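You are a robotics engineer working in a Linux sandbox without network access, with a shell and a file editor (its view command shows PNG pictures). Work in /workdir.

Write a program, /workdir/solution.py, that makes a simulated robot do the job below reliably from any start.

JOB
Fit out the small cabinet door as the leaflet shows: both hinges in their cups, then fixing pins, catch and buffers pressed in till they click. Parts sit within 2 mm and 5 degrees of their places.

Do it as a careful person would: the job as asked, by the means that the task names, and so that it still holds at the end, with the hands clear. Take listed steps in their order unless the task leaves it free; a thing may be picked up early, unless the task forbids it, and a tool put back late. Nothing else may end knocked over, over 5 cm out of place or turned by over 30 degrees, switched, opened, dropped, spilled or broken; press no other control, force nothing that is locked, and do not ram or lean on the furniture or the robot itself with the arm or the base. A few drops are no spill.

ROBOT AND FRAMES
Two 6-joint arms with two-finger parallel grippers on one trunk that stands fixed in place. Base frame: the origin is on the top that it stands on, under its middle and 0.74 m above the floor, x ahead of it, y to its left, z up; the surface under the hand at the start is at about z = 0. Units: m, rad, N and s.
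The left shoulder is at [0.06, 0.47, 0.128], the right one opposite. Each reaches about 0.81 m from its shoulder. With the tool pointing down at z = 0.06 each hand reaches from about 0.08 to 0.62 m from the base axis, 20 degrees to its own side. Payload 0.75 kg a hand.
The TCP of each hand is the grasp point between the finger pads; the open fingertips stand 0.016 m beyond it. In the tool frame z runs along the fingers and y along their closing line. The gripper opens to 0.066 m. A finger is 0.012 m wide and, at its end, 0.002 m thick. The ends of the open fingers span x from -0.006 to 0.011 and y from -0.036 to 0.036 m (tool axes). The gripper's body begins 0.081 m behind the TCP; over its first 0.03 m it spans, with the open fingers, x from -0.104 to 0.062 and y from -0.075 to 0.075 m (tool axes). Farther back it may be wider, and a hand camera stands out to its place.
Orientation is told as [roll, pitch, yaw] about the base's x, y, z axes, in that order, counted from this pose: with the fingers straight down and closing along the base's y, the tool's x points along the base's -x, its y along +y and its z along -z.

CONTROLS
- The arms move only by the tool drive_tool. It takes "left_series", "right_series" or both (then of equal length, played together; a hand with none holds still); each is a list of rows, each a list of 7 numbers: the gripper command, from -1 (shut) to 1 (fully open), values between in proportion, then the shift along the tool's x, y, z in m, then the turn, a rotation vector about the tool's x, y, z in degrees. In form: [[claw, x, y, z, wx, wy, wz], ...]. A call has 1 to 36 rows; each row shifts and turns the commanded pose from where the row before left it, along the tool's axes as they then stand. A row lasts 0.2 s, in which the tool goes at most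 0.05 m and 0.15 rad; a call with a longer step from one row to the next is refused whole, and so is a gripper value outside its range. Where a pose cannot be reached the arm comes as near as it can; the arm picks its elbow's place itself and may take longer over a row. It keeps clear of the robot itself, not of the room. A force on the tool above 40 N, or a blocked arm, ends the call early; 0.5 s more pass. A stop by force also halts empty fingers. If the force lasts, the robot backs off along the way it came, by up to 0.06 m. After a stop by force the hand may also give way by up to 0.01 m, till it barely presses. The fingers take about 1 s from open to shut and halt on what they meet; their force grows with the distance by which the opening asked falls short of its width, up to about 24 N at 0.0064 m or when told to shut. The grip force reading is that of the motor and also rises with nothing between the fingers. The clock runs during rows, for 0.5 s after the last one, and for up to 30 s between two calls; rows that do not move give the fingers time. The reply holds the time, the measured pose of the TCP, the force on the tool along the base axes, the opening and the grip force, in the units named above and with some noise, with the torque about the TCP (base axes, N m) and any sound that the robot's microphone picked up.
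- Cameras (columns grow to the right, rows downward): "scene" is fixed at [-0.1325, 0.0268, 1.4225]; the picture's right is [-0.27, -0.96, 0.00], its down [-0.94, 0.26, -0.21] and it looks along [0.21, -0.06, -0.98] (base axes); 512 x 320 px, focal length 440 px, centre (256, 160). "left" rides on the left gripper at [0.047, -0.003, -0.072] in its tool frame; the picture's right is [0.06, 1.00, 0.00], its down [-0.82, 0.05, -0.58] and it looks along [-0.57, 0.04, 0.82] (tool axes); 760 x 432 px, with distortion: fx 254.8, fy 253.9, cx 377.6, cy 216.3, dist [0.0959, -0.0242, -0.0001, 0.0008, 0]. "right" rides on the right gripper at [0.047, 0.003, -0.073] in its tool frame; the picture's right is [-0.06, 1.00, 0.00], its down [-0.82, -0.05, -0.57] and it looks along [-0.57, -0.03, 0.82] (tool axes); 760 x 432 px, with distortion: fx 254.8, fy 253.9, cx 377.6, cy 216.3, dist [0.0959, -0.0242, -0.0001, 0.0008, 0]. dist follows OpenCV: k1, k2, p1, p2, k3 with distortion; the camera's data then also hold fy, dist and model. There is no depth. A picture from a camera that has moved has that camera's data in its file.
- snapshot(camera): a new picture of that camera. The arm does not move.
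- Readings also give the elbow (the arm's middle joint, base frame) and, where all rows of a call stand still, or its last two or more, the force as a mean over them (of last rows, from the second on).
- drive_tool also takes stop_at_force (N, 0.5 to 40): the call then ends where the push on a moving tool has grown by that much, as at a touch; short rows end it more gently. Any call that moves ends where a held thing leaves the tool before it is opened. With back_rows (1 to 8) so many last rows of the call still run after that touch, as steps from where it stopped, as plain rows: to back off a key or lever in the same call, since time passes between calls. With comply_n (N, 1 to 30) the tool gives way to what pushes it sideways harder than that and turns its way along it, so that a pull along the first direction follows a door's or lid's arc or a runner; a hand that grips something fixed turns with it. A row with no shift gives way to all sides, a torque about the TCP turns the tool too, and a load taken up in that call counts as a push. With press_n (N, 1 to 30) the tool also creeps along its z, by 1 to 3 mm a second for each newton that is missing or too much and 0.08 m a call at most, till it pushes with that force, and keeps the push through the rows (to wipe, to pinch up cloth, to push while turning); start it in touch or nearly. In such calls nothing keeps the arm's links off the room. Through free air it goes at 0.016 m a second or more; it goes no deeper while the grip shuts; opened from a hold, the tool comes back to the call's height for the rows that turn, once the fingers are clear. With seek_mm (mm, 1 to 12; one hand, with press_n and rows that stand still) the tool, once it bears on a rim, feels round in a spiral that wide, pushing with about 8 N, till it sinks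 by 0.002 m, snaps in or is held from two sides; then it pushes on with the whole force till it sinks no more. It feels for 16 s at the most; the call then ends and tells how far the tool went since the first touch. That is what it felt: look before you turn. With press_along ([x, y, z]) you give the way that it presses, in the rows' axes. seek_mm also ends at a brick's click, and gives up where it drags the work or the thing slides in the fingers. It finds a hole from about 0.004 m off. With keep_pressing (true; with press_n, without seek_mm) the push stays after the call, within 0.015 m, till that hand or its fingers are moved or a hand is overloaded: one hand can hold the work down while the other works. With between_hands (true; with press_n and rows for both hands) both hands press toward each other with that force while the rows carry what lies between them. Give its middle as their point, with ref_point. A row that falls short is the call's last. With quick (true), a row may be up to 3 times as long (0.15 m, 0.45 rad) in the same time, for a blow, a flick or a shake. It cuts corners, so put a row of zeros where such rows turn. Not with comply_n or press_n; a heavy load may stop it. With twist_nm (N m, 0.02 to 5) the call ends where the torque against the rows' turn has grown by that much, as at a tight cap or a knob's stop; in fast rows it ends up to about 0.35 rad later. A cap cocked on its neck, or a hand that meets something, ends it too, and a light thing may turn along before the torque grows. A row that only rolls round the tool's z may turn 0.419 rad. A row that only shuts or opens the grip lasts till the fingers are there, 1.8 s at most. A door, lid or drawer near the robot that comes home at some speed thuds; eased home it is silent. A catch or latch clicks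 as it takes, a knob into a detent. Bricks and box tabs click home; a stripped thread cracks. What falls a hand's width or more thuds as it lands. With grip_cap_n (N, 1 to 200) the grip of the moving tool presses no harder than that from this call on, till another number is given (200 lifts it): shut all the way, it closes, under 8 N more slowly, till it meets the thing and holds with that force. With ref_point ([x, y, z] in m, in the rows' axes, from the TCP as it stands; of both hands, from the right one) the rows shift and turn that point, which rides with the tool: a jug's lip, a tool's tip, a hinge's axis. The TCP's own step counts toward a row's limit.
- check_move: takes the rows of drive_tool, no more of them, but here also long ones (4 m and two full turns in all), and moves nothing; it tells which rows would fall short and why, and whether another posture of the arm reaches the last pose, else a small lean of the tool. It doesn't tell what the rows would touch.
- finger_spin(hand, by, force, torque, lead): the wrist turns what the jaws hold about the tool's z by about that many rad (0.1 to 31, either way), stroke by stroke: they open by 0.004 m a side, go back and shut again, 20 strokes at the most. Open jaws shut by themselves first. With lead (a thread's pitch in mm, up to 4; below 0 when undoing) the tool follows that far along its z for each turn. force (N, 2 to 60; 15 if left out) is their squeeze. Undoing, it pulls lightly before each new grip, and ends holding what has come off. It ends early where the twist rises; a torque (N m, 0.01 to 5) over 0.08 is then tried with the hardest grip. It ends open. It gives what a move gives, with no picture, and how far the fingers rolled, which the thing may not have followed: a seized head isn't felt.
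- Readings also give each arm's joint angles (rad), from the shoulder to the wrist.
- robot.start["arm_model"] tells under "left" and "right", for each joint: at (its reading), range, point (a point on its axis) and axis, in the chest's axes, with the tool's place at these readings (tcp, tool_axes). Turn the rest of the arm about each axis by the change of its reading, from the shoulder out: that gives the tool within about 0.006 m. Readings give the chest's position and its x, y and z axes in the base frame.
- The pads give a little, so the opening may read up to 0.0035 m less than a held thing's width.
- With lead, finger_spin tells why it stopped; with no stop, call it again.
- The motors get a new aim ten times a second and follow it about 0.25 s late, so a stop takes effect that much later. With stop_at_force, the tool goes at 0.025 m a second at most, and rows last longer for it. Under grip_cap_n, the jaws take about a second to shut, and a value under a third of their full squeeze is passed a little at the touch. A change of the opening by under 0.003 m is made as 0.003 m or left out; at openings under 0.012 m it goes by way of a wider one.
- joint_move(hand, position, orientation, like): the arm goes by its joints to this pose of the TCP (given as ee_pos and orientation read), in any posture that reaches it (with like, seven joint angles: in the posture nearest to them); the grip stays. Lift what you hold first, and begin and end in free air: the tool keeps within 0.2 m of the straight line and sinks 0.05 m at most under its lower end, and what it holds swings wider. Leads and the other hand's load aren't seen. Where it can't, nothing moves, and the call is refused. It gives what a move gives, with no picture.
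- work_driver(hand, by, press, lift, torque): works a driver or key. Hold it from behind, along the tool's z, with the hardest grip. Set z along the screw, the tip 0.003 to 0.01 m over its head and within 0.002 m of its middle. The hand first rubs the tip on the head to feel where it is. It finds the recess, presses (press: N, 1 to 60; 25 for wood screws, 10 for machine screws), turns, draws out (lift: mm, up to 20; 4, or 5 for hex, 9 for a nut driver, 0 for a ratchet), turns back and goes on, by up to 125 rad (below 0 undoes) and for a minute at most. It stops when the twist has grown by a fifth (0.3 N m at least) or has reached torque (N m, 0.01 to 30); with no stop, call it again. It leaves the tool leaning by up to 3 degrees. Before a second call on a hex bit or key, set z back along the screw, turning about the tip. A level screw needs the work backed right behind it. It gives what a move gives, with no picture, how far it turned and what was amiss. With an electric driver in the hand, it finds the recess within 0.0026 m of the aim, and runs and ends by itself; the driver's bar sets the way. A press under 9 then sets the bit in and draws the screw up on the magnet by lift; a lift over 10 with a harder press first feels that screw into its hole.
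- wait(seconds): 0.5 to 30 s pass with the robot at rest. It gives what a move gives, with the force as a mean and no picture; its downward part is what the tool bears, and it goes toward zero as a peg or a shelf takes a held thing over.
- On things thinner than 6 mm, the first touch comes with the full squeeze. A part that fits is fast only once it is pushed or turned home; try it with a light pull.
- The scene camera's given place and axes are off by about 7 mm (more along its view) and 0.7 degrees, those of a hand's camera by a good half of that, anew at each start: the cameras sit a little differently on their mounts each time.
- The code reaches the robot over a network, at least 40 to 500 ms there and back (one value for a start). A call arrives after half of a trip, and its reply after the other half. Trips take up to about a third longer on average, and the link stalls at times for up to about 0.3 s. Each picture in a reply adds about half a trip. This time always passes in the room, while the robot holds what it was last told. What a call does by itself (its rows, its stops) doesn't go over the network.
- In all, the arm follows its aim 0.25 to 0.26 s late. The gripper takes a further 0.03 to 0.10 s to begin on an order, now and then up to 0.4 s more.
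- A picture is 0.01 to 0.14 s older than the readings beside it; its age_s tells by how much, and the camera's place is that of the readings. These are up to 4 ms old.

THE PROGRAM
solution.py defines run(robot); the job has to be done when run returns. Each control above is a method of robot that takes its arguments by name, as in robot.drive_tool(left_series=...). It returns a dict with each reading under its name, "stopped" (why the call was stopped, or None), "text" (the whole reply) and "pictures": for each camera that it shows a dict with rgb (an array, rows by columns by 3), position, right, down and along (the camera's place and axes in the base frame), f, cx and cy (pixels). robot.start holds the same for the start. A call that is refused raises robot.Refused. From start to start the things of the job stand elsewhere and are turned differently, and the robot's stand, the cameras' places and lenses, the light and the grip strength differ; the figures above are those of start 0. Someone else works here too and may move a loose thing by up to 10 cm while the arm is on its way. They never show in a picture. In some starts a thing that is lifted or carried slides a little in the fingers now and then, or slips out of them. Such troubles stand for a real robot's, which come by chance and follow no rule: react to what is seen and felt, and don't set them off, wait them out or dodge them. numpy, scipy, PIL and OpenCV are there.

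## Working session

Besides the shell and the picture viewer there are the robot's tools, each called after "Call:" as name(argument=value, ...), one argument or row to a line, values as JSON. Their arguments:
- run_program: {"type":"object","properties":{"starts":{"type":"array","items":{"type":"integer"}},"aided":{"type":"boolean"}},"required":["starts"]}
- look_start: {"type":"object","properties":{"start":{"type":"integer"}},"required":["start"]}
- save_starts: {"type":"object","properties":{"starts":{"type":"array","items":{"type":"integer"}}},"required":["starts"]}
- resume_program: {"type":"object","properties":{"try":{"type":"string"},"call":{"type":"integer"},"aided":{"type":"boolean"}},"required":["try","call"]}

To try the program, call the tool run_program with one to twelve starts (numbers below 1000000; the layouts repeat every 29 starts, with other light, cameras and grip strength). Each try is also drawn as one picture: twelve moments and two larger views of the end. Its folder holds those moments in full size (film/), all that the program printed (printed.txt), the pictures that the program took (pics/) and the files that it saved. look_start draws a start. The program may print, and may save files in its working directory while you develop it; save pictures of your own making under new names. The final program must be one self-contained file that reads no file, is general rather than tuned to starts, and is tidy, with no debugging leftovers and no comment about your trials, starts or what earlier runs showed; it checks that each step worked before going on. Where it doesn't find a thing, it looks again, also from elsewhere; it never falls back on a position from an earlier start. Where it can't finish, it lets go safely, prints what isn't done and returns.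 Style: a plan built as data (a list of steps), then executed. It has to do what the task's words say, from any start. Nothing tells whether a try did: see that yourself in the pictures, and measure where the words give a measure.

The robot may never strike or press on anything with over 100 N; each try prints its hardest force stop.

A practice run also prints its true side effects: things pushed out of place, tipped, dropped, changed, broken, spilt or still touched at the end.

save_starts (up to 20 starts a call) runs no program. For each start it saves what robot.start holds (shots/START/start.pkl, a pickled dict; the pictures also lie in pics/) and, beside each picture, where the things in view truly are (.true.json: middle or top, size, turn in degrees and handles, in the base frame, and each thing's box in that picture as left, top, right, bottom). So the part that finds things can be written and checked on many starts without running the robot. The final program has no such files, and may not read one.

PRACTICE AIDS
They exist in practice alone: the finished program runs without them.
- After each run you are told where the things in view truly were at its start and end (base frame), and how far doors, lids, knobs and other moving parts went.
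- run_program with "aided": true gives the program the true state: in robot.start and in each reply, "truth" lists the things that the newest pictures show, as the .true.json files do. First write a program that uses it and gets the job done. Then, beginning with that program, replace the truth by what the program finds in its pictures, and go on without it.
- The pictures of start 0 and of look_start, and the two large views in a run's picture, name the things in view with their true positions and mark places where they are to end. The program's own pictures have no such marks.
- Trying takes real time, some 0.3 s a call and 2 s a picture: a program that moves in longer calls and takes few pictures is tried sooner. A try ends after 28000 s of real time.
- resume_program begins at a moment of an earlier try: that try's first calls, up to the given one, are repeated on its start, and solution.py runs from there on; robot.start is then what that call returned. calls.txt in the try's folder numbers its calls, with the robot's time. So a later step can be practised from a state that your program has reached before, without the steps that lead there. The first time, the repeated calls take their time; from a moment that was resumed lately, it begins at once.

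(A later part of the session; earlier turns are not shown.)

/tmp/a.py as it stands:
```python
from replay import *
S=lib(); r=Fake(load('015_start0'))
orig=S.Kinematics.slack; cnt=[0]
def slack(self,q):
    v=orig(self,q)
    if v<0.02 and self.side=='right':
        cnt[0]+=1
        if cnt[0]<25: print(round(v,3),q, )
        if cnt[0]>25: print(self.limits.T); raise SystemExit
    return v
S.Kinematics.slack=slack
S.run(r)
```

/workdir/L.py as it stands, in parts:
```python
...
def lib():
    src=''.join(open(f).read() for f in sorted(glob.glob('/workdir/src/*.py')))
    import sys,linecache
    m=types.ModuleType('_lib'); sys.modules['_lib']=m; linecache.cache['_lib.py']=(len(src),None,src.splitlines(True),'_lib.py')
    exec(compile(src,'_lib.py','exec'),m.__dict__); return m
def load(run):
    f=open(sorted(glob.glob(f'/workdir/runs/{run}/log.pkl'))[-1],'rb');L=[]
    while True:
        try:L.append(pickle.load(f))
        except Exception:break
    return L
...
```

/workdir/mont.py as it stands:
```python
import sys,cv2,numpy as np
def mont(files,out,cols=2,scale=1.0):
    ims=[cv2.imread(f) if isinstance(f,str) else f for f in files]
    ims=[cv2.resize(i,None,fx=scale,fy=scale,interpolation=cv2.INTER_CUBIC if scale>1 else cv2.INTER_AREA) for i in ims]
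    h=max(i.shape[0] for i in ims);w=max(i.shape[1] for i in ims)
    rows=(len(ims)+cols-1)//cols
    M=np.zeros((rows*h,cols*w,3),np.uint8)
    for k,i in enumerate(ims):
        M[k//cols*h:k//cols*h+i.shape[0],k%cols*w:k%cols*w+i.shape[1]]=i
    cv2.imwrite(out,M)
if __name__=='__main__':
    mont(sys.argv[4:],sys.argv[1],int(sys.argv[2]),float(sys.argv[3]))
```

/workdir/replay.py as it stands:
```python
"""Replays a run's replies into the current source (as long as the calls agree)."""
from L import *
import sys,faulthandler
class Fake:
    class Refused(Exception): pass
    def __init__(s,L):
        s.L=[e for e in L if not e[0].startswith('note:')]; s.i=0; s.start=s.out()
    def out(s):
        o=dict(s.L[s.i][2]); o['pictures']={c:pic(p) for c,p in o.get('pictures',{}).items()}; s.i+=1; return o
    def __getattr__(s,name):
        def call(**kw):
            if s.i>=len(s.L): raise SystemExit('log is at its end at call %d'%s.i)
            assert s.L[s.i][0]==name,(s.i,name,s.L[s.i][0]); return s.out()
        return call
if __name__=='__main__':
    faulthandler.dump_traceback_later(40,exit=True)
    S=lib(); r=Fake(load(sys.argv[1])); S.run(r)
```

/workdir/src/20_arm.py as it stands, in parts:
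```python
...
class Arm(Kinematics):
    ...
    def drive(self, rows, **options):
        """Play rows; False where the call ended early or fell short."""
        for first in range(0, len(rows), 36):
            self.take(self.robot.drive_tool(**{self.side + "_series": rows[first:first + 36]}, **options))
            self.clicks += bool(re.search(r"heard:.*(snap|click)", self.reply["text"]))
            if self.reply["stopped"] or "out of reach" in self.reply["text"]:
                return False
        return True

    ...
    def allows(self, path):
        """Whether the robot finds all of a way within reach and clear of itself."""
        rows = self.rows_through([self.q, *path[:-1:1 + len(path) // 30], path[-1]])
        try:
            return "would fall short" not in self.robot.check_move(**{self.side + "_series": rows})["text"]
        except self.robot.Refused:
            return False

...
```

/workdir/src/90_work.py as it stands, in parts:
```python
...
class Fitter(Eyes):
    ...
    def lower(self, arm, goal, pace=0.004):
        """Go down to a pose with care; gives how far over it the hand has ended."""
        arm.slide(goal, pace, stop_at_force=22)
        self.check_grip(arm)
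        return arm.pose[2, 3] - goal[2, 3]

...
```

```bash
cd /workdir && sed -n 1,60p runs/015_start7/trace.txt | cut -c1-200
```

```text
   0      0  calibrate()
  38     86  survey()
 108    151    loose hinge@[141.7 344.3 16.3] m0.91 yaw19 zx[-0.0, 0.01, 1.0]
 108    151    loose hinge@[286.7 204.7 14.8] m0.85 yaw-125 zx[-0.07, -0.06, 1.0]
 108    151    loose pin@[385.9 -419.6 6.0] m1.00 yaw15 zx[1.0, 0.0, 0.0]
 108    151    loose buffer@[145.3 -379.0 7.5] m1.00 yaw5 zx[1.0, 0.0, 0.02]
 108    151    loose buffer@[205.7 -316.1 7.5] m1.00 yaw-227 zx[1.0, 0.01, 0.0]
 108    151    loose catch@[154.4 -132.9 8.0] m0.98 yaw-93 zx[1.0, -0.04, -0.03]
 108    151    loose pin@[153.7 -214.5 6.1] m0.97 yaw-260 zx[1.0, 0.01, 0.01]
 108    151    loose pin@[195.6 -438.7 6.0] m0.94 yaw-244 zx[1.0, 0.02, -0.0]
 108    151    loose pin@[271.7 -325.3 6.0] m0.91 yaw-195 zx[1.0, -0.0, 0.0]
 108    151  fit(hinge 1)
 108    151   inspect(hinge@[141.7 344.3 16.3] m0.91 yaw19 zx[-0.0, 0.01, 1.0])
 110    175    moved right [300.0 -400.0 230.0] az10 t0
 112    177    moved left [173.2 339.0 118.4] az-17 t12
 113    177    look left[170.0 340.3 118.5] w66.0 F[2.2, -2.8, 0.7] drift [0.0 0.0 0.0]
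 113    177    found hinge@[142.5 344.5 15.8] m0.83 yaw19 zx[-0.02, 0.01, 1.0]
 113    177    measure(hinge@[142.5 344.5 15.8] m0.83 yaw19 zx[-0.02, 0.01, 1.0], )
 115    180     moved left [225.7 323.9 79.8] az-17 t48
 116    180     look left[223.0 324.7 81.0] w66.0 F[-2.4, 1.1, -0.6] drift [0.0 0.0 0.0]
 116    180     fit hinge@[142.5 344.4 15.1] m0.81 yaw20 zx[-0.01, -0.0, 1.0] moved [-0.0 -0.2 -0.7] [-0.5, -0.6, 0.0]
 116    180     fit hinge@[142.5 344.4 15.1] m0.81 yaw20 zx[-0.01, -0.0, 1.0] moved [-0.0 -0.2 -0.0] [-0.4, 0.7, 0.0]
 116    180     fit hinge@[142.5 344.4 15.2] m0.82 yaw20 zx[-0.01, -0.0, 1.0] moved [-0.0 -0.2 0.2] [7.7, -21.9, 0.0]
 116    180     fit hinge@[142.4 344.4 15.1] m0.80 yaw20 zx[-0.01, -0.0, 1.0] moved [-0.1 0.0 -0.1] [-0.2, 0.5, -0.0]
 116    180    measure -> hinge@[142.4 344.4 15.1] m0.80 yaw20 zx[-0.01, -0.0, 1.0] 
 116    180   inspect -> hinge@[142.4 344.4 15.1] m0.80 yaw20 zx[-0.01, -0.0, 1.0] 
 116    180   fitting_holds(hinge@[142.4 344.4 15.1] m0.80 yaw20 zx[-0.01, -0.0, 1.0], [404.6 64.4 18.0] az180 t0) -> <3:<2:1.0000 hold(left (23, 0, 13) w16.2 f1 l25 g6.5)>> 0.0s
 116    180   stage(hinge@[142.4 344.4 15.1] m0.80 yaw20 zx[-0.01, -0.0, 1.0], <3:<2:1.0000 hold(left (23, 0, 13) w16.2 f1 l25 g6.5)>>)
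 116    180    spots(hinge@[142.4 344.4 15.1] m0.80 yaw20 zx[-0.01, -0.0, 1.0], <3:<2:1.0000 hold(left (23, 0, 13) w16.2 f1 l25 g6.5)>>) -> <216:<2:1.3068 [326.9 -16.4 29.5] az30 t0>> 2.1s
 116    180    fetchings(hinge@[142.4 344.4 15.1] m0.80 yaw20 zx[-0.01, -0.0, 1.0]) -> <11:<2:0.9264 hold(left (23, 0, 13) w16.2 f-1 l12 g6.5)>> 0.7s
 116    180    pick(hinge@[142.4 344.4 15.1] m0.80 yaw20 zx[-0.01, -0.0, 1.0], <11:hold(left (23, 0, 13) w16.2 f-1 l12 g6.5)>)
 117    180     no way left [145.9 345.6 56.9] az-160 t12 refused 1.3s
 118    180     no way left [151.5 347.6 55.7] az20 t12 refused 0.3s
 119    180     no way left [152.5 348.0 55.0] az19 t24 refused 0.3s
 120    180     no way left [147.3 346.1 57.4] az-161 t24 refused 0.5s
 121    180     no way left [153.3 348.2 54.3] az19 t34 refused 0.3s
 122    180     no way left [148.9 346.7 57.7] az-161 t36 refused 0.6s
 123    180     no way left [144.7 345.2 56.4] az-160 t0 refused 0.7s
 124    180     no way left [150.3 347.2 56.4] az20 t0 refused 0.4s
 125    180     no way left [150.5 347.3 57.8] az-161 t48 refused 0.5s
 126    180     no way left [149.1 346.8 56.9] az20 t12 refused 0.3s
 127    180     no way left [143.6 344.8 55.7] az-160 t12 refused 0.7s
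 127    180    !! pick no hand gets at the hinge
 127    180   !! stage no hand gets at the hinge
 127    180  !! fit no hand gets at the hinge
 127    180  recover()
 127    180  fit(hinge 1)
 127    180   inspect(hinge@[286.7 204.7 14.8] m0.85 yaw-125 zx[-0.07, -0.06, 1.0])
 129    187    moved left [318.6 203.5 116.9] az-9 t12
 130    187    look left[318.2 206.7 113.9] w66.0 F[0.1, 0.0, -1.7] drift [0.0 0.0 0.0]
 130    187    found hinge@[286.1 204.3 16.8] m0.86 yaw-125 zx[-0.14, -0.09, 0.99]
 130    187    measure(hinge@[286.1 204.3 16.8] m0.86 yaw-125 zx[-0.14, -0.09, 0.99], )
 133    191     moved left [369.5 223.8 80.8] az10 t48
 134    191     look left[370.4 223.2 80.7] w66.0 F[2.8, -0.4, -0.8] drift [0.0 0.0 0.0]
 134    191     fit hinge@[286.2 204.3 16.4] m0.86 yaw-125 zx[-0.09, -0.08, 0.99] moved [0.2 0.0 -0.4] [-2.2, 1.1, 0.1]
 134    191     fit hinge@[286.2 204.3 16.4] m0.86 yaw-125 zx[-0.09, -0.08, 0.99] moved [0.2 0.0 1.3] [7.2, 0.8, 0.4]
 134    191     fit hinge@[286.2 204.3 16.4] m0.86 yaw-125 zx[-0.09, -0.08, 0.99] moved [0.2 0.0 1.4] [-12.5, 14.5, 1.3]
 134    191    measure -> hinge@[286.2 204.3 16.4] m0.86 yaw-125 zx[-0.09, -0.08, 0.99] 
 134    191   inspect -> hinge@[286.2 204.3 16.4] m0.86 yaw-125 zx[-0.09, -0.08, 0.99] 
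 134    191   fitting_holds(hinge@[286.2 204.3 16.4] m0.86 yaw-125 zx[-0.09, -0.08, 0.99], [404.6 64.4 18.0] az180 t0) -> <3:<2:1.0000 hold(left (23, 0, 13) w16.2 f1 l25 g6.5)>> 0.0s
```

```bash
cd /workdir && cp /tmp/a.py a_tmp.py && timeout 100 python3 a_tmp.py | tail -30 | awk 'NR<8||NR>22'; python3 - <<'E'
from L import *
S=lib()
for run in ('015_start7','015_start11','015_start13'):
    L=[e for e in load(run) if not e[0].startswith('note:')]
    print(run); seen=0
    for i,(n,kw,o) in enumerate(L):
        if n=='check_move' and 'fall short' in o['text']:
            seen+=1
            if seen<9: print(i,len(list(kw.values())[0]),o['text'][:420].replace('\n',' | '))
        if n=='drive_tool' and (o['stopped'] or 'out of reach' in o['text']) and 'stop_at_force' not in kw:
            print('DRIVE',i,len(list(kw.values())[0]),o['stopped'],[l for l in o['text'].split('\n') if not l.startswith(('t:','left_','right_','chest'))])
E
```

```text
0.018 [ 1.31  0.45  1.34 -0.53  1.33  0.46]
0.013 [ 1.31  0.41  1.4  -0.53  1.31  0.48]
0.007 [ 1.32  0.38  1.45 -0.53  1.3   0.49]
0.001 [ 1.32  0.35  1.5  -0.53  1.29  0.51]
-0.005 [ 1.33  0.32  1.55 -0.53  1.28  0.52]
-0.011 [ 1.34  0.29  1.59 -0.53  1.26  0.53]
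-0.018 [ 1.34  0.26  1.64 -0.53  1.25  0.55]
-0.191 [ 1.52 -0.21  2.21 -0.53  1.23  0.75]
-0.208 [ 1.53 -0.24  2.24 -0.53  1.24  0.76]
[[-1.32 -1.76  0.09 -2.99 -1.77 -2.99]
 [ 1.32  1.16  3.05  2.99  2.14  2.99]]
015_start7
117 28 left hand would fall short: row 27, 28 (row 27: the arm would meet the robot's body; short by 0.003 m and 0.087 rad; no clear posture reaches the last pose from here; it does with the tool turned by [0.244, 0.087, -0.052] rad about the base axes)
118 10 left hand would fall short: row 9, 10 (row 9: the arm would meet the robot's body; short by 0.004 m and 0.052 rad; no clear posture reaches the last pose from here; it does with the tool turned by [0.244, 0.087, -0.052] rad about the base axes)
119 9 left hand would fall short: row 9 (row 9: the arm would meet the robot's body; short by 0.023 m and 0.0 rad; no clear posture reaches the last pose from here; it does with the tool turned by [0.087, 0.227, -0.07] rad about the base axes)
120 28 left hand would fall short: row 27, 28 (row 27: the arm would meet the robot's body; short by 0.002 m and 0.052 rad; no clear posture reaches the last pose from here; it does with the tool turned by [0.227, 0.087, -0.105] rad about the base axes)
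121 8 left hand would fall short: row 8 (row 8: the arm would meet the robot's body; short by 0.02 m and 0.0 rad; no clear posture reaches the last pose from here; it does with the tool turned by [0.07, 0.227, -0.105] rad about the base axes)
122 28 left hand would fall short: row 28 (row 28: the arm would meet the robot's body; short by 0.023 m and 0.0 rad; no clear posture reaches the last pose from here; it does with the tool turned by [0.192, 0.07, -0.157] rad about the base axes)
123 28 left hand would fall short: row 27, 28 (row 27: the arm would meet the robot's body; short by 0.003 m and 0.105 rad; no clear posture reaches the last pose from here; it does with the tool turned by [0.244, 0.105, 0.0] rad about the base axes)
124 12 left hand would fall short: row 11, 12 (row 11: the arm would meet the robot's body; short by 0.005 m and 0.07 rad; no clear posture reaches the last pose from here; it does with the tool turned by [0.244, 0.105, 0.0] rad about the base axes)
015_start11
015_start13
DRIVE 491 3 None ["right hand out of reach, approached as far as the arm can: row 3 (row 3: the arm would meet the robot's body; short by 0.006 m and 0.035 rad)", "right joints allow a turn about the tool's z of: [0.175, -1.222]"]
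DRIVE 649 3 None ["right hand out of reach, approached as far as the arm can: row 3 (row 3: the arm would meet the robot's body; short by 0.005 m and 0.017 rad)", "right joints allow a turn about the tool's z of: [0.175, -1.396]"]
DRIVE 652 8 None ["right hand out of reach, approached as far as the arm can: row 2 (row 2: the arm would meet the robot's body; short by 0.012 m and 0.087 rad)", "right joints allow a turn about the tool's z of: [0.0, -0.873]"]
653 8 right hand would fall short: row 1, 2, 3, 4, 5, 6, 7 (row 1: the arm would meet the robot's body; short by 0.012 m and 0.087 rad; another posture of the arm reaches the last pose)
DRIVE 655 3 None ["right hand out of reach, approached as far as the arm can: row 1 (row 1: the arm would meet the robot's body; short by 0.026 m and 0.07 rad)", "right joints allow a turn about the tool's z of: [0.0, -0.698]"]
DRIVE 658 7 None ["right hand out of reach, approached as far as the arm can: row 2 (row 2: the arm would meet the robot's body; short by 0.005 m and 0.035 rad)", "right joints allow a turn about the tool's z of: [0.0, -2.094]"]
659 6 right hand would fall short: row 1, 2, 3, 4, 5 (row 1: the arm would meet the robot's body; short by 0.015 m and 0.087 rad; another posture of the arm reaches the last pose)
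673 5 right hand would fall short: row 3, 4 (row 3: the arm would meet the robot's body; short by 0.009 m and 0.087 rad; no clear posture reaches the last pose from here)
674 18 right hand would fall short: row 10, 11, 12, 13, 14, 15, 16, 17, 18 (row 10: the arm would meet the robot's body; short by 0.003 m and 0.192 rad; no clear posture reaches the last pose from here)
675 5 right hand would fall short: row 4, 5 (row 4: the arm would meet the robot's body; short by 0.009 m and 0.087 rad; no clear posture reaches the last pose from here; it does with the tool turned by [-0.192, -0.157, 0.105] rad about the base axes)
676 5 right hand would fall short: row 4 (row 4: the arm would meet the robot's body; short by 0.017 m and 0.087 rad; no clear posture reaches the last pose from here; it does with the tool turned by [-0.157, -0.14, 0.14] rad about the base axes)
677 5 right hand would fall short: row 3, 4 (row 3: the arm would meet the robot's body; short by 0.009 m and 0.052 rad; no clear posture reaches the last pose from here)
678 17 right hand would fall short: row 15, 16, 17 (row 15: the arm would meet the robot's body; short by 0.01 m and 0.244 rad; no clear posture reaches the last pose from here)
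DRIVE 724 3 None ["right hand out of reach, approached as far as the arm can: row 3 (row 3: the arm would meet the robot's body; short by 0.005 m and 0.035 rad)", "right joints allow a turn about the tool's z of: [0.349, -1.222]"]
DRIVE 727 7 None ["right hand out of reach, approached as far as the arm can: row 2 (row 2: the arm would meet the robot's body; short by 0.01 m and 0.052 rad)", "right joints allow a turn about the tool's z of: [0.0, -0.698]"]
```

```bash
cd /workdir && cp /dev/null /tmp/x; grep -n "loose" runs/015_start11/trace.txt | head -12 | cut -c1-120; awk '/fit\(fixing pin 4\)/{c++} c>=1' runs/015_start11/trace.txt | head -42 | cut -c1-190; cat dev/e7.py | head -30; python3 mapview.py 015_start11 2>&1 | tail -2; cat mapview.py
```

```text
3: 106    165    loose hinge@[107.7 129.6 15.8] m0.88 yaw-98 zx[-0.03, 0.01, 1.0]
4: 106    165    loose hinge@[227.6 357.4 15.8] m0.85 yaw33 zx[-0.04, 0.01, 1.0]
5: 106    165    loose hinge@[375.0 -188.3 9.5] m0.68 yaw-92 zx[-0.67, -0.05, 0.75]
6: 106    165    loose buffer@[212.6 -478.5 7.5] m1.00 yaw-89 zx[1.0, -0.01, -0.01]
7: 106    165    loose pin@[380.1 -310.6 5.9] m0.97 yaw-162 zx[1.0, -0.0, 0.01]
8: 106    165    loose pin@[432.3 -289.2 6.0] m0.97 yaw-68 zx[1.0, 0.0, 0.01]
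9: 106    165    loose pin@[379.1 -345.8 5.9] m0.92 yaw-184 zx[1.0, 0.0, -0.01]
10: 106    165    loose catch@[207.9 -422.6 7.9] m0.90 yaw-181 zx[1.0, -0.01, -0.03]
11: 106    165    loose buffer@[280.2 -448.7 7.4] m0.88 yaw-231 zx[1.0, -0.01, -0.01]
12: 106    165    loose pin@[161.7 -436.8 6.0] m0.43 yaw-70 zx[1.0, -0.0, 0.02]
 545    890  fit(fixing pin 4)
 545    890   inspect(pin@[381.2 -201.7 6.1] m0.73 yaw35 zx[1.0, -0.0, -0.0])
 548    894    moved right [404.8 -217.1 67.9] az-20 t12
 549    894    look right[402.4 -216.2 69.2] w66.0 F[4.4, 2.7, -0.2] drift [0.0 0.0 0.0]
 549    894    found pin@[381.4 -201.7 6.1] m1.00 yaw34 zx[1.0, -0.0, -0.05]
 549    894    measure(pin@[381.4 -201.7 6.1] m1.00 yaw34 zx[1.0, -0.0, -0.05], )
 551    898     moved right [364.9 -202.4 72.0] az-20 t25
 552    898     look right[367.7 -202.2 69.5] w66.0 F[2.4, 4.6, -0.6] drift [0.0 0.0 0.0]
 552    898     fit pin@[381.2 -201.9 6.8] m0.88 yaw35 zx[0.99, -0.13, 0.04] moved [-0.3 -0.2 0.7] [-8.9, 0.1, 0.2]
 552    898     fit pin@[381.3 -201.9 6.1] m0.76 yaw35 zx[1.0, -0.0, 0.0] moved [0.1 0.0 0.1] [-0.0, 0.0, 0.2]
 552    898    measure -> pin@[381.3 -201.9 6.1] m0.76 yaw35 zx[1.0, -0.0, 0.0] 
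 552    898   inspect -> pin@[381.3 -201.9 6.1] m0.76 yaw35 zx[1.0, -0.0, 0.0] 
 552    898   fitting_holds(pin@[381.3 -201.9 6.1] m0.76 yaw35 zx[1.0, -0.0, 0.0], [401.3 -87.6 20.5] az-179 t0) -> <4:<2:0.9536 hold(right (0, 0, 5.5) w12 f1 l52 g6.5)>> 0.1s
 552    898   stage(pin@[381.3 -201.9 6.1] m0.76 yaw35 zx[1.0, -0.0, 0.0], <4:<2:0.9536 hold(right (0, 0, 5.5) w12 f1 l52 g6.5)>>)
 552    898    spots(pin@[381.3 -201.9 6.1] m0.76 yaw35 zx[1.0, -0.0, 0.0], <4:<2:0.9536 hold(right (0, 0, 5.5) w12 f1 l52 g6.5)>>) -> <216:<2:1.0688 [319.4 -25.7 24.0] az-74 t90>> 0.6s
 552    898    fetchings(pin@[381.3 -201.9 6.1] m0.76 yaw35 zx[1.0, -0.0, 0.0]) -> <0:> 4.0s
 552    898    pick(pin@[381.3 -201.9 6.1] m0.76 yaw35 zx[1.0, -0.0, 0.0], <0:>)
 552    898    !! pick no hand gets at the pin
 552    898   !! stage no hand gets at the pin
 552    898  !! fit no hand gets at the pin
 552    898  recover()
 553    904  fit(fixing pin 4)
 553    904   inspect(pin@[161.7 -436.8 6.0] m0.43 yaw-70 zx[1.0, -0.0, 0.02])
 555    907    moved right [189.7 -434.3 67.8] az18 t12
 556    907    look right[191.5 -432.8 69.4] w66.0 F[3.1, 1.3, -1.4] drift [0.0 0.0 0.0]
 556    907    found catch@[208.8 -420.5 7.6] m0.91 yaw-182 zx[1.0, 0.02, -0.07]; buffer@[213.8 -478.9 7.6] m0.50 yaw-82 zx[1.0, 0.0, 0.01]; buffer@[280.8 -451.8 7.5] m0.97 yaw-134 zx[1.0, 0
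 558    911    moved right [187.2 -424.9 162.8] az38 t12
 559    911    look right[186.7 -426.7 161.1] w66.0 F[-0.2, -1.0, -2.6] drift [0.0 0.0 0.0]
 559    911    found catch@[209.4 -420.1 8.2] m0.94 yaw-181 zx[0.99, -0.06, 0.1]; buffer@[212.7 -478.7 7.5] m1.00 yaw-89 zx[1.0, -0.0, 0.02]; buffer@[280.3 -451.7 7.5] m1.00 yaw-130 zx[1.0, 
 559    911   !! inspect the pin is not where it was seen
 559    911  !! fit the pin is not where it was seen
 559    911  recover()
 559    911  fit(fixing pin 4)
 559    911   inspect(pin@[381.3 -201.9 6.1] m0.76 yaw35 zx[1.0, -0.0, 0.0])
 561    916    moved right [406.5 -189.2 67.9] az40 t12
 562    916    look right[407.6 -189.6 69.1] w66.0 F[-4.4, -3.5, -0.4] drift [0.0 0.0 0.0]
 562    916    found pin@[381.3 -201.5 6.1] m0.98 yaw35 zx[1.0, 0.0, -0.04]
 562    916    measure(pin@[381.3 -201.5 6.1] m0.98 yaw35 zx[1.0, 0.0, -0.04], )
 564    919     moved right [373.6 -216.2 72.0] az40 t25
 565    919     look right[375.5 -214.9 73.6] w66.0 F[3.1, 0.8, -0.3] drift [0.0 0.0 0.0]
 565    919     fit pin@[381.3 -201.6 6.6] m0.82 yaw36 zx[1.0, -0.01, -0.02] moved [0.1 -0.1 0.5] [-1.5, 0.4, 1.0]
 565    919     fit pin@[381.4 -201.5 6.1] m0.85 yaw35 zx[1.0, -0.0, -0.0] moved [0.1 0.1 0.1] [0.0, -0.0, -0.4]


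def experiment(robot):
    import re, pickle
    f = Fitter(robot); rng = np.random.default_rng(int(robot.start['right_ee_pos'][0] * 1e4))
    for a in f.arms: f.park(a)
    arm = f.arms[1]; out = []
    for width in (0.066, 0.022):
        arm.open_to(width); n = 0
        while n < 330:
            trunk = n % 5 == 0
            axes = tool_axes(rng.uniform(0, 2 * np.pi), rng.uniform(-45, 50) * DEG, rng.uniform(-25, 25) * DEG)
            z = rng.choice([0.02, 0.02, 0.04, 0.07, 0.11])
            if trunk:
                way = heading(rng.uniform(-70, 10) * DEG); first = way * 0.22 + UP * z
            else:
                way = heading(rng.uniform(-25, 72) * DEG); first = arm.shoulder * [1, 1, 0] + way * 0.24 + UP * z
            poses = [frame(first - way * 0.008 * k, axes) for k in range(25)]
            qs = [arm.ideal_joints(p) for p in poses]
            good = 0
            while good < 25 and qs[good] is not None and np.all(qs[good] > np.r_[-1.6, arm.limits[1:, 0]]) and np.all(qs[good] < np.r_[1.6, arm.limits[1:, 1]]) and qs[good][4] > 0.15 and abs(qs[good][3]) < 2.2: good += 1
            if good < 8 or abs(qs[0][0]) > 1.3 or carry(poses[0], BODY[:, :3])[:, 2].min() < 0: continue
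            path = list(np.linspace(arm.q, qs[0], 12)) + qs[1:good]
            try: text = robot.check_move(right_series=arm.rows_through(path))['text']
            except robot.Refused: continue
            out.append((width, np.array(path), text)); n += 1
    pickle.dump(out, open('oracle.pkl', 'wb'))
    h=max(i.shape[0] for i in ims);w=max(i.shape[1] for i in ims)
ValueError: max() iterable argument is empty
"""mapview.py run n ...: pictures with the rack map drawn at z=0 and z=18"""
from L import *
import sys
S=lib(); L=load(sys.argv[1]); TV=tviews(L,S); ims=[]
for k in map(int,sys.argv[2:]):
    b=[kw for n,kw,o in L if n=='note:bench' and o['n']<=k][-1]; G=S.GROUND[np.abs(b['racks'].astype(float)-0.001)<0.0004]
    v=tview(TV,k,S); im=(255*(bgr(v)/255.)**0.8).astype(np.uint8); cv2.putText(im,str(k),(5,420),0,0.7,(0,255,0))
    for z,c in((0,(255,0,0)),(0.018,(0,255,0))):
        for p in v.project(G+[0,0,z]):
            if abs(p).max()<800: cv2.circle(im,(int(p[0]),int(p[1])),1,c,-1)
    ims.append(im)
mont(ims,'v/m.png',min(2,len(ims)))
```

```bash
cd /workdir && python3 mapview.py 015_start11 549 552 562 565 && cat show.py fits.py truth.py | head -70; ls runs/*/oracle.pkl; grep -l oracle an*.py
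```

```text
"""show.py run n n n ...: whole pictures"""
from L import *
import sys
S=lib(); L=load(sys.argv[1]); TV=tviews(L,S); ims=[]
for k in map(int,sys.argv[2:]):
    im=(255*(bgr(tview(TV,k,S))/255.)**0.8).astype(np.uint8); cv2.putText(im,str(k),(5,420),0,0.7,(0,255,0)); ims.append(im)
mont(ims,'v/m.png',min(2,len(ims)))
"""fits.py run first last [tag] [kind]: crops of the fits in a range of calls"""
from L import *
import sys
S=lib(); L=load(sys.argv[1]); TV=tviews(L,S); a,b=int(sys.argv[2]),int(sys.argv[3]); tag=sys.argv[4] if len(sys.argv)>4 else ''; kind=sys.argv[5] if len(sys.argv)>5 else ''
ims=[]
for n,kw,o in L:
    if n=='note:fit' and a<=o['n']<=b and tag in kw['tag'] and kind in kw['kind']:
        for k in kw['views']:
            ims.append(draw(tview(TV,k,S),S.Part(KIND(S,kw['kind']),kw['after']),S,size=240,txt=f"{k} {kw['tag'][-14:]} {kw['match']:.2f}"))
mont(ims[:32],'v/m.png',min(8,len(ims)))
"""truth.py run name [first last]: changes of the true poses (door axes, mm)"""
from L import *
import sys
L=load(sys.argv[1]); name=sys.argv[2]; a,b=(int(sys.argv[3]),int(sys.argv[4])) if len(sys.argv)>3 else (0,9999)
d=[t for t in all_truth(L) if t['name']=='small cabinet door'][0]['centre']; seen=set(); n=-1
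for k,kw,o in L:
    if k.startswith('note'): continue
    n+=1
    for t in o.get('truth') or []:
        p=(np.array(t['centre'])-[d[0],d[1],0.018])*1000
        key=(t['name'],tuple(t['centre']),t['tilt'])
        if name in t['name'] and key not in seen and a<=n<=b and (len(sys.argv)>5 or abs(p[0])>60 and abs(p[1])<140 and -5<p[2]<12): print(n,t['name'],p.round(0),'yaw',t['yaw'],'tilt',t['tilt'],t['foot_top_z'],t['size'])
        seen.add(key)
runs/014_start1/oracle.pkl
runs/014_start2/oracle.pkl
runs/014_start3/oracle.pkl
an16.py
an17.py
an18.py
an20.py
```

View /workdir/v/m.png

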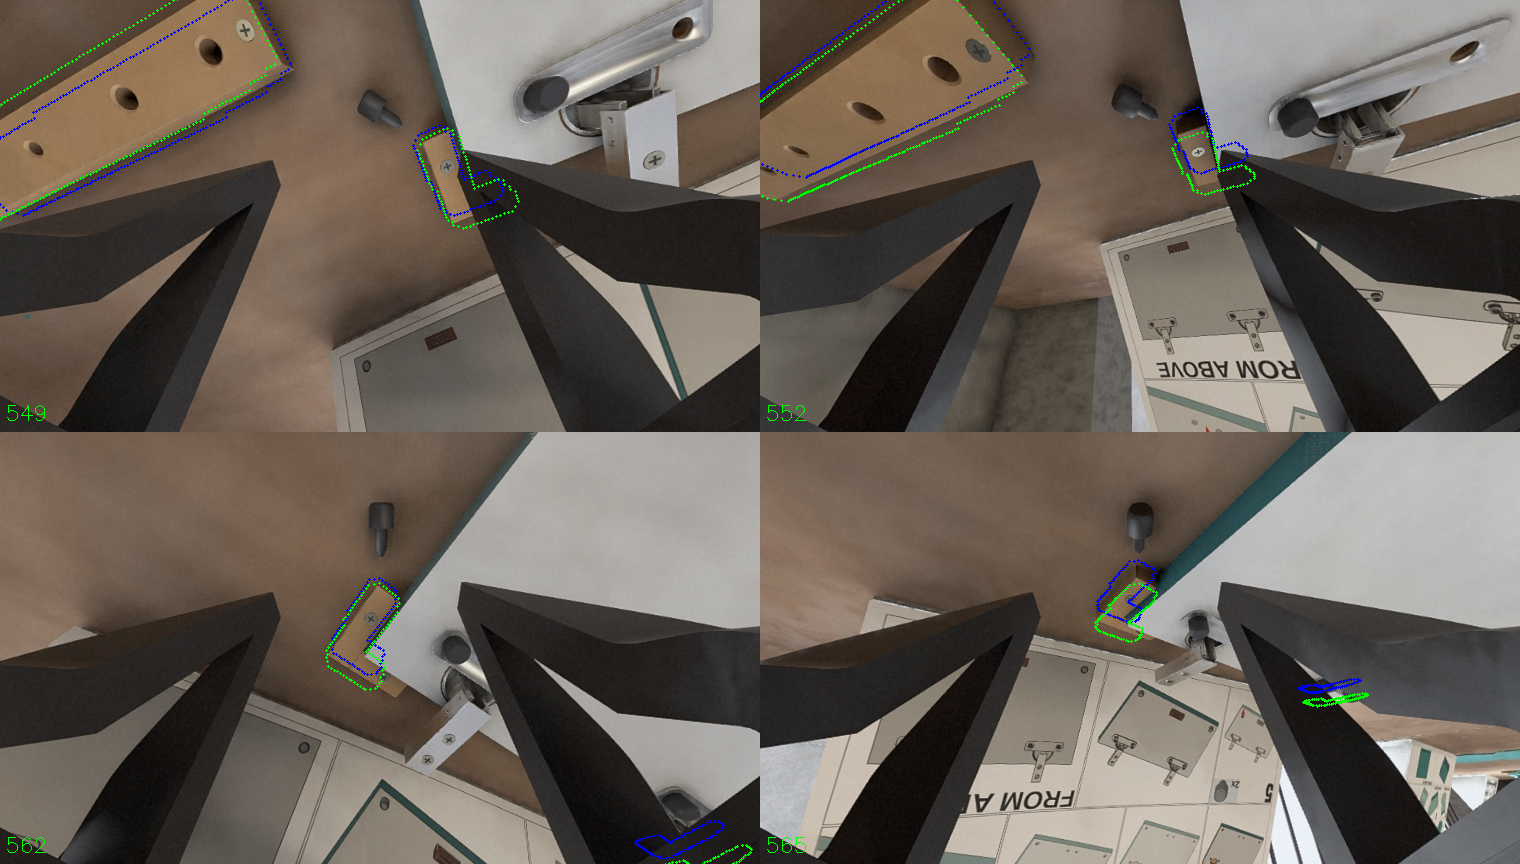

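```bash
cd /workdir && cat an20.py; python3 - <<'E'
from L import *
S=lib()
st=load('015_start7')[0][2]
m=st['arm_model']['right']
for k in m: print(k, np.array(m[k]).round(3).tolist())
print(st['chest position'])
E
```

```text
from L import *
import collections
from scipy.optimize import least_squares
S=lib(); st=pickle.load(open('shots/0/start.pkl','rb')); K=S.Kinematics(st,'right')
R=[r for r in pickle.load(open('v/oracle.pkl','rb')) if r[2] and r[1][0]<1.30]
Ws=[];Q=[]
for w,q,_,s,_ in R:
    F=np.concatenate([S.finger_points(w,s,S.FINGER_DEPTHS,4) for s in(1,-1)]); P=np.vstack([F,S.BODY[:,:3]])
    W=S.carry(K.ideal_pose(q),P)
    if W[0,1]<-0.22: Ws.append(W-K.shoulder*[1,1,0]); Q.append(q)
W=np.array(Ws); Q=np.array(Q); rad=np.r_[np.zeros(len(F)),S.BODY[:,3]]
r=np.hypot(W[...,0],W[...,1]); z=W[...,2]
def parts(p):
    a=S.beside_or_above(r-p[0],z-p[1]); b=S.beside_or_above(r-p[2],z-p[3]); c=S.beside_or_above(r-p[4],z-p[5])
    return np.stack([a,b,c])-rad
def f(p): return parts(p).min((0,2))*1000
s=least_squares(f,[0.105,0.08,0.06,0.11,0.04,0.15],loss='cauchy',f_scale=3,x_scale=0.01); print(s.x*1000)
D=parts(s.x); res=collections.defaultdict(list)
for n in range(len(W)):
    k,i=np.unravel_index(D[:,n].argmin(),D[:,n].shape)
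    part='tip' if i<len(F) and P[i,2]>-0.02 else 'finger' if i<len(F) else 'rail' if i<len(F)+54 else 'block' if i<len(P)-2 else 'cam'
    res[(k,part)].append(D[k,n,i]*1000)
for k in sorted(res): print(k,len(res[k]),np.percentile(res[k],[2,10,25,50,75,90,98]).round(0))
d=f(s.x); big=d>10; print(big.sum(),len(d)); print(np.c_[Q[big],d[big]][:25])
b=np.arctan2(W[:,0,1],W[:,0,0])/S.DEG; low=D[0].min(1)*1000==d
for a in range(-30,90,10): m=low&(b>a)&(b<=a+10); print(a,m.sum(),np.median(d[m]).round(1) if m.any() else '',end='; ')
at [0.09, -0.35, 0.0, 1.702, -0.002, 1.795, 0.093]
range [[-3.054, 3.054], [-1.815, 1.222], [0.0, 0.0], [0.035, 3.107], [-3.054, 3.054], [-1.833, 2.199], [-3.054, 3.054]]
point [[0.06, -0.47, -0.048], [0.06, -0.47, 0.0], [0.06, -0.47, 0.0], [0.013, -0.474, 0.302], [0.208, -0.457, 0.346], [0.305, -0.448, 0.368], [0.304, -0.448, 0.263]]
axis [[0.0, 0.0, 1.0], [-0.09, 0.996, 0.0], [0.0, 0.0, 0.0], [-0.09, 0.996, 0.0], [0.972, 0.088, 0.218], [-0.089, 0.996, -0.002], [-0.005, -0.002, -1.0]]Traceback (most recent call last):
  File "<stdin>", line 5, in <module>
numpy._core._exceptions._UFuncOutputCastingError: Cannot cast ufunc 'multiply' output from dtype('float64') to dtype('bool') with casting rule 'same_kind'
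```

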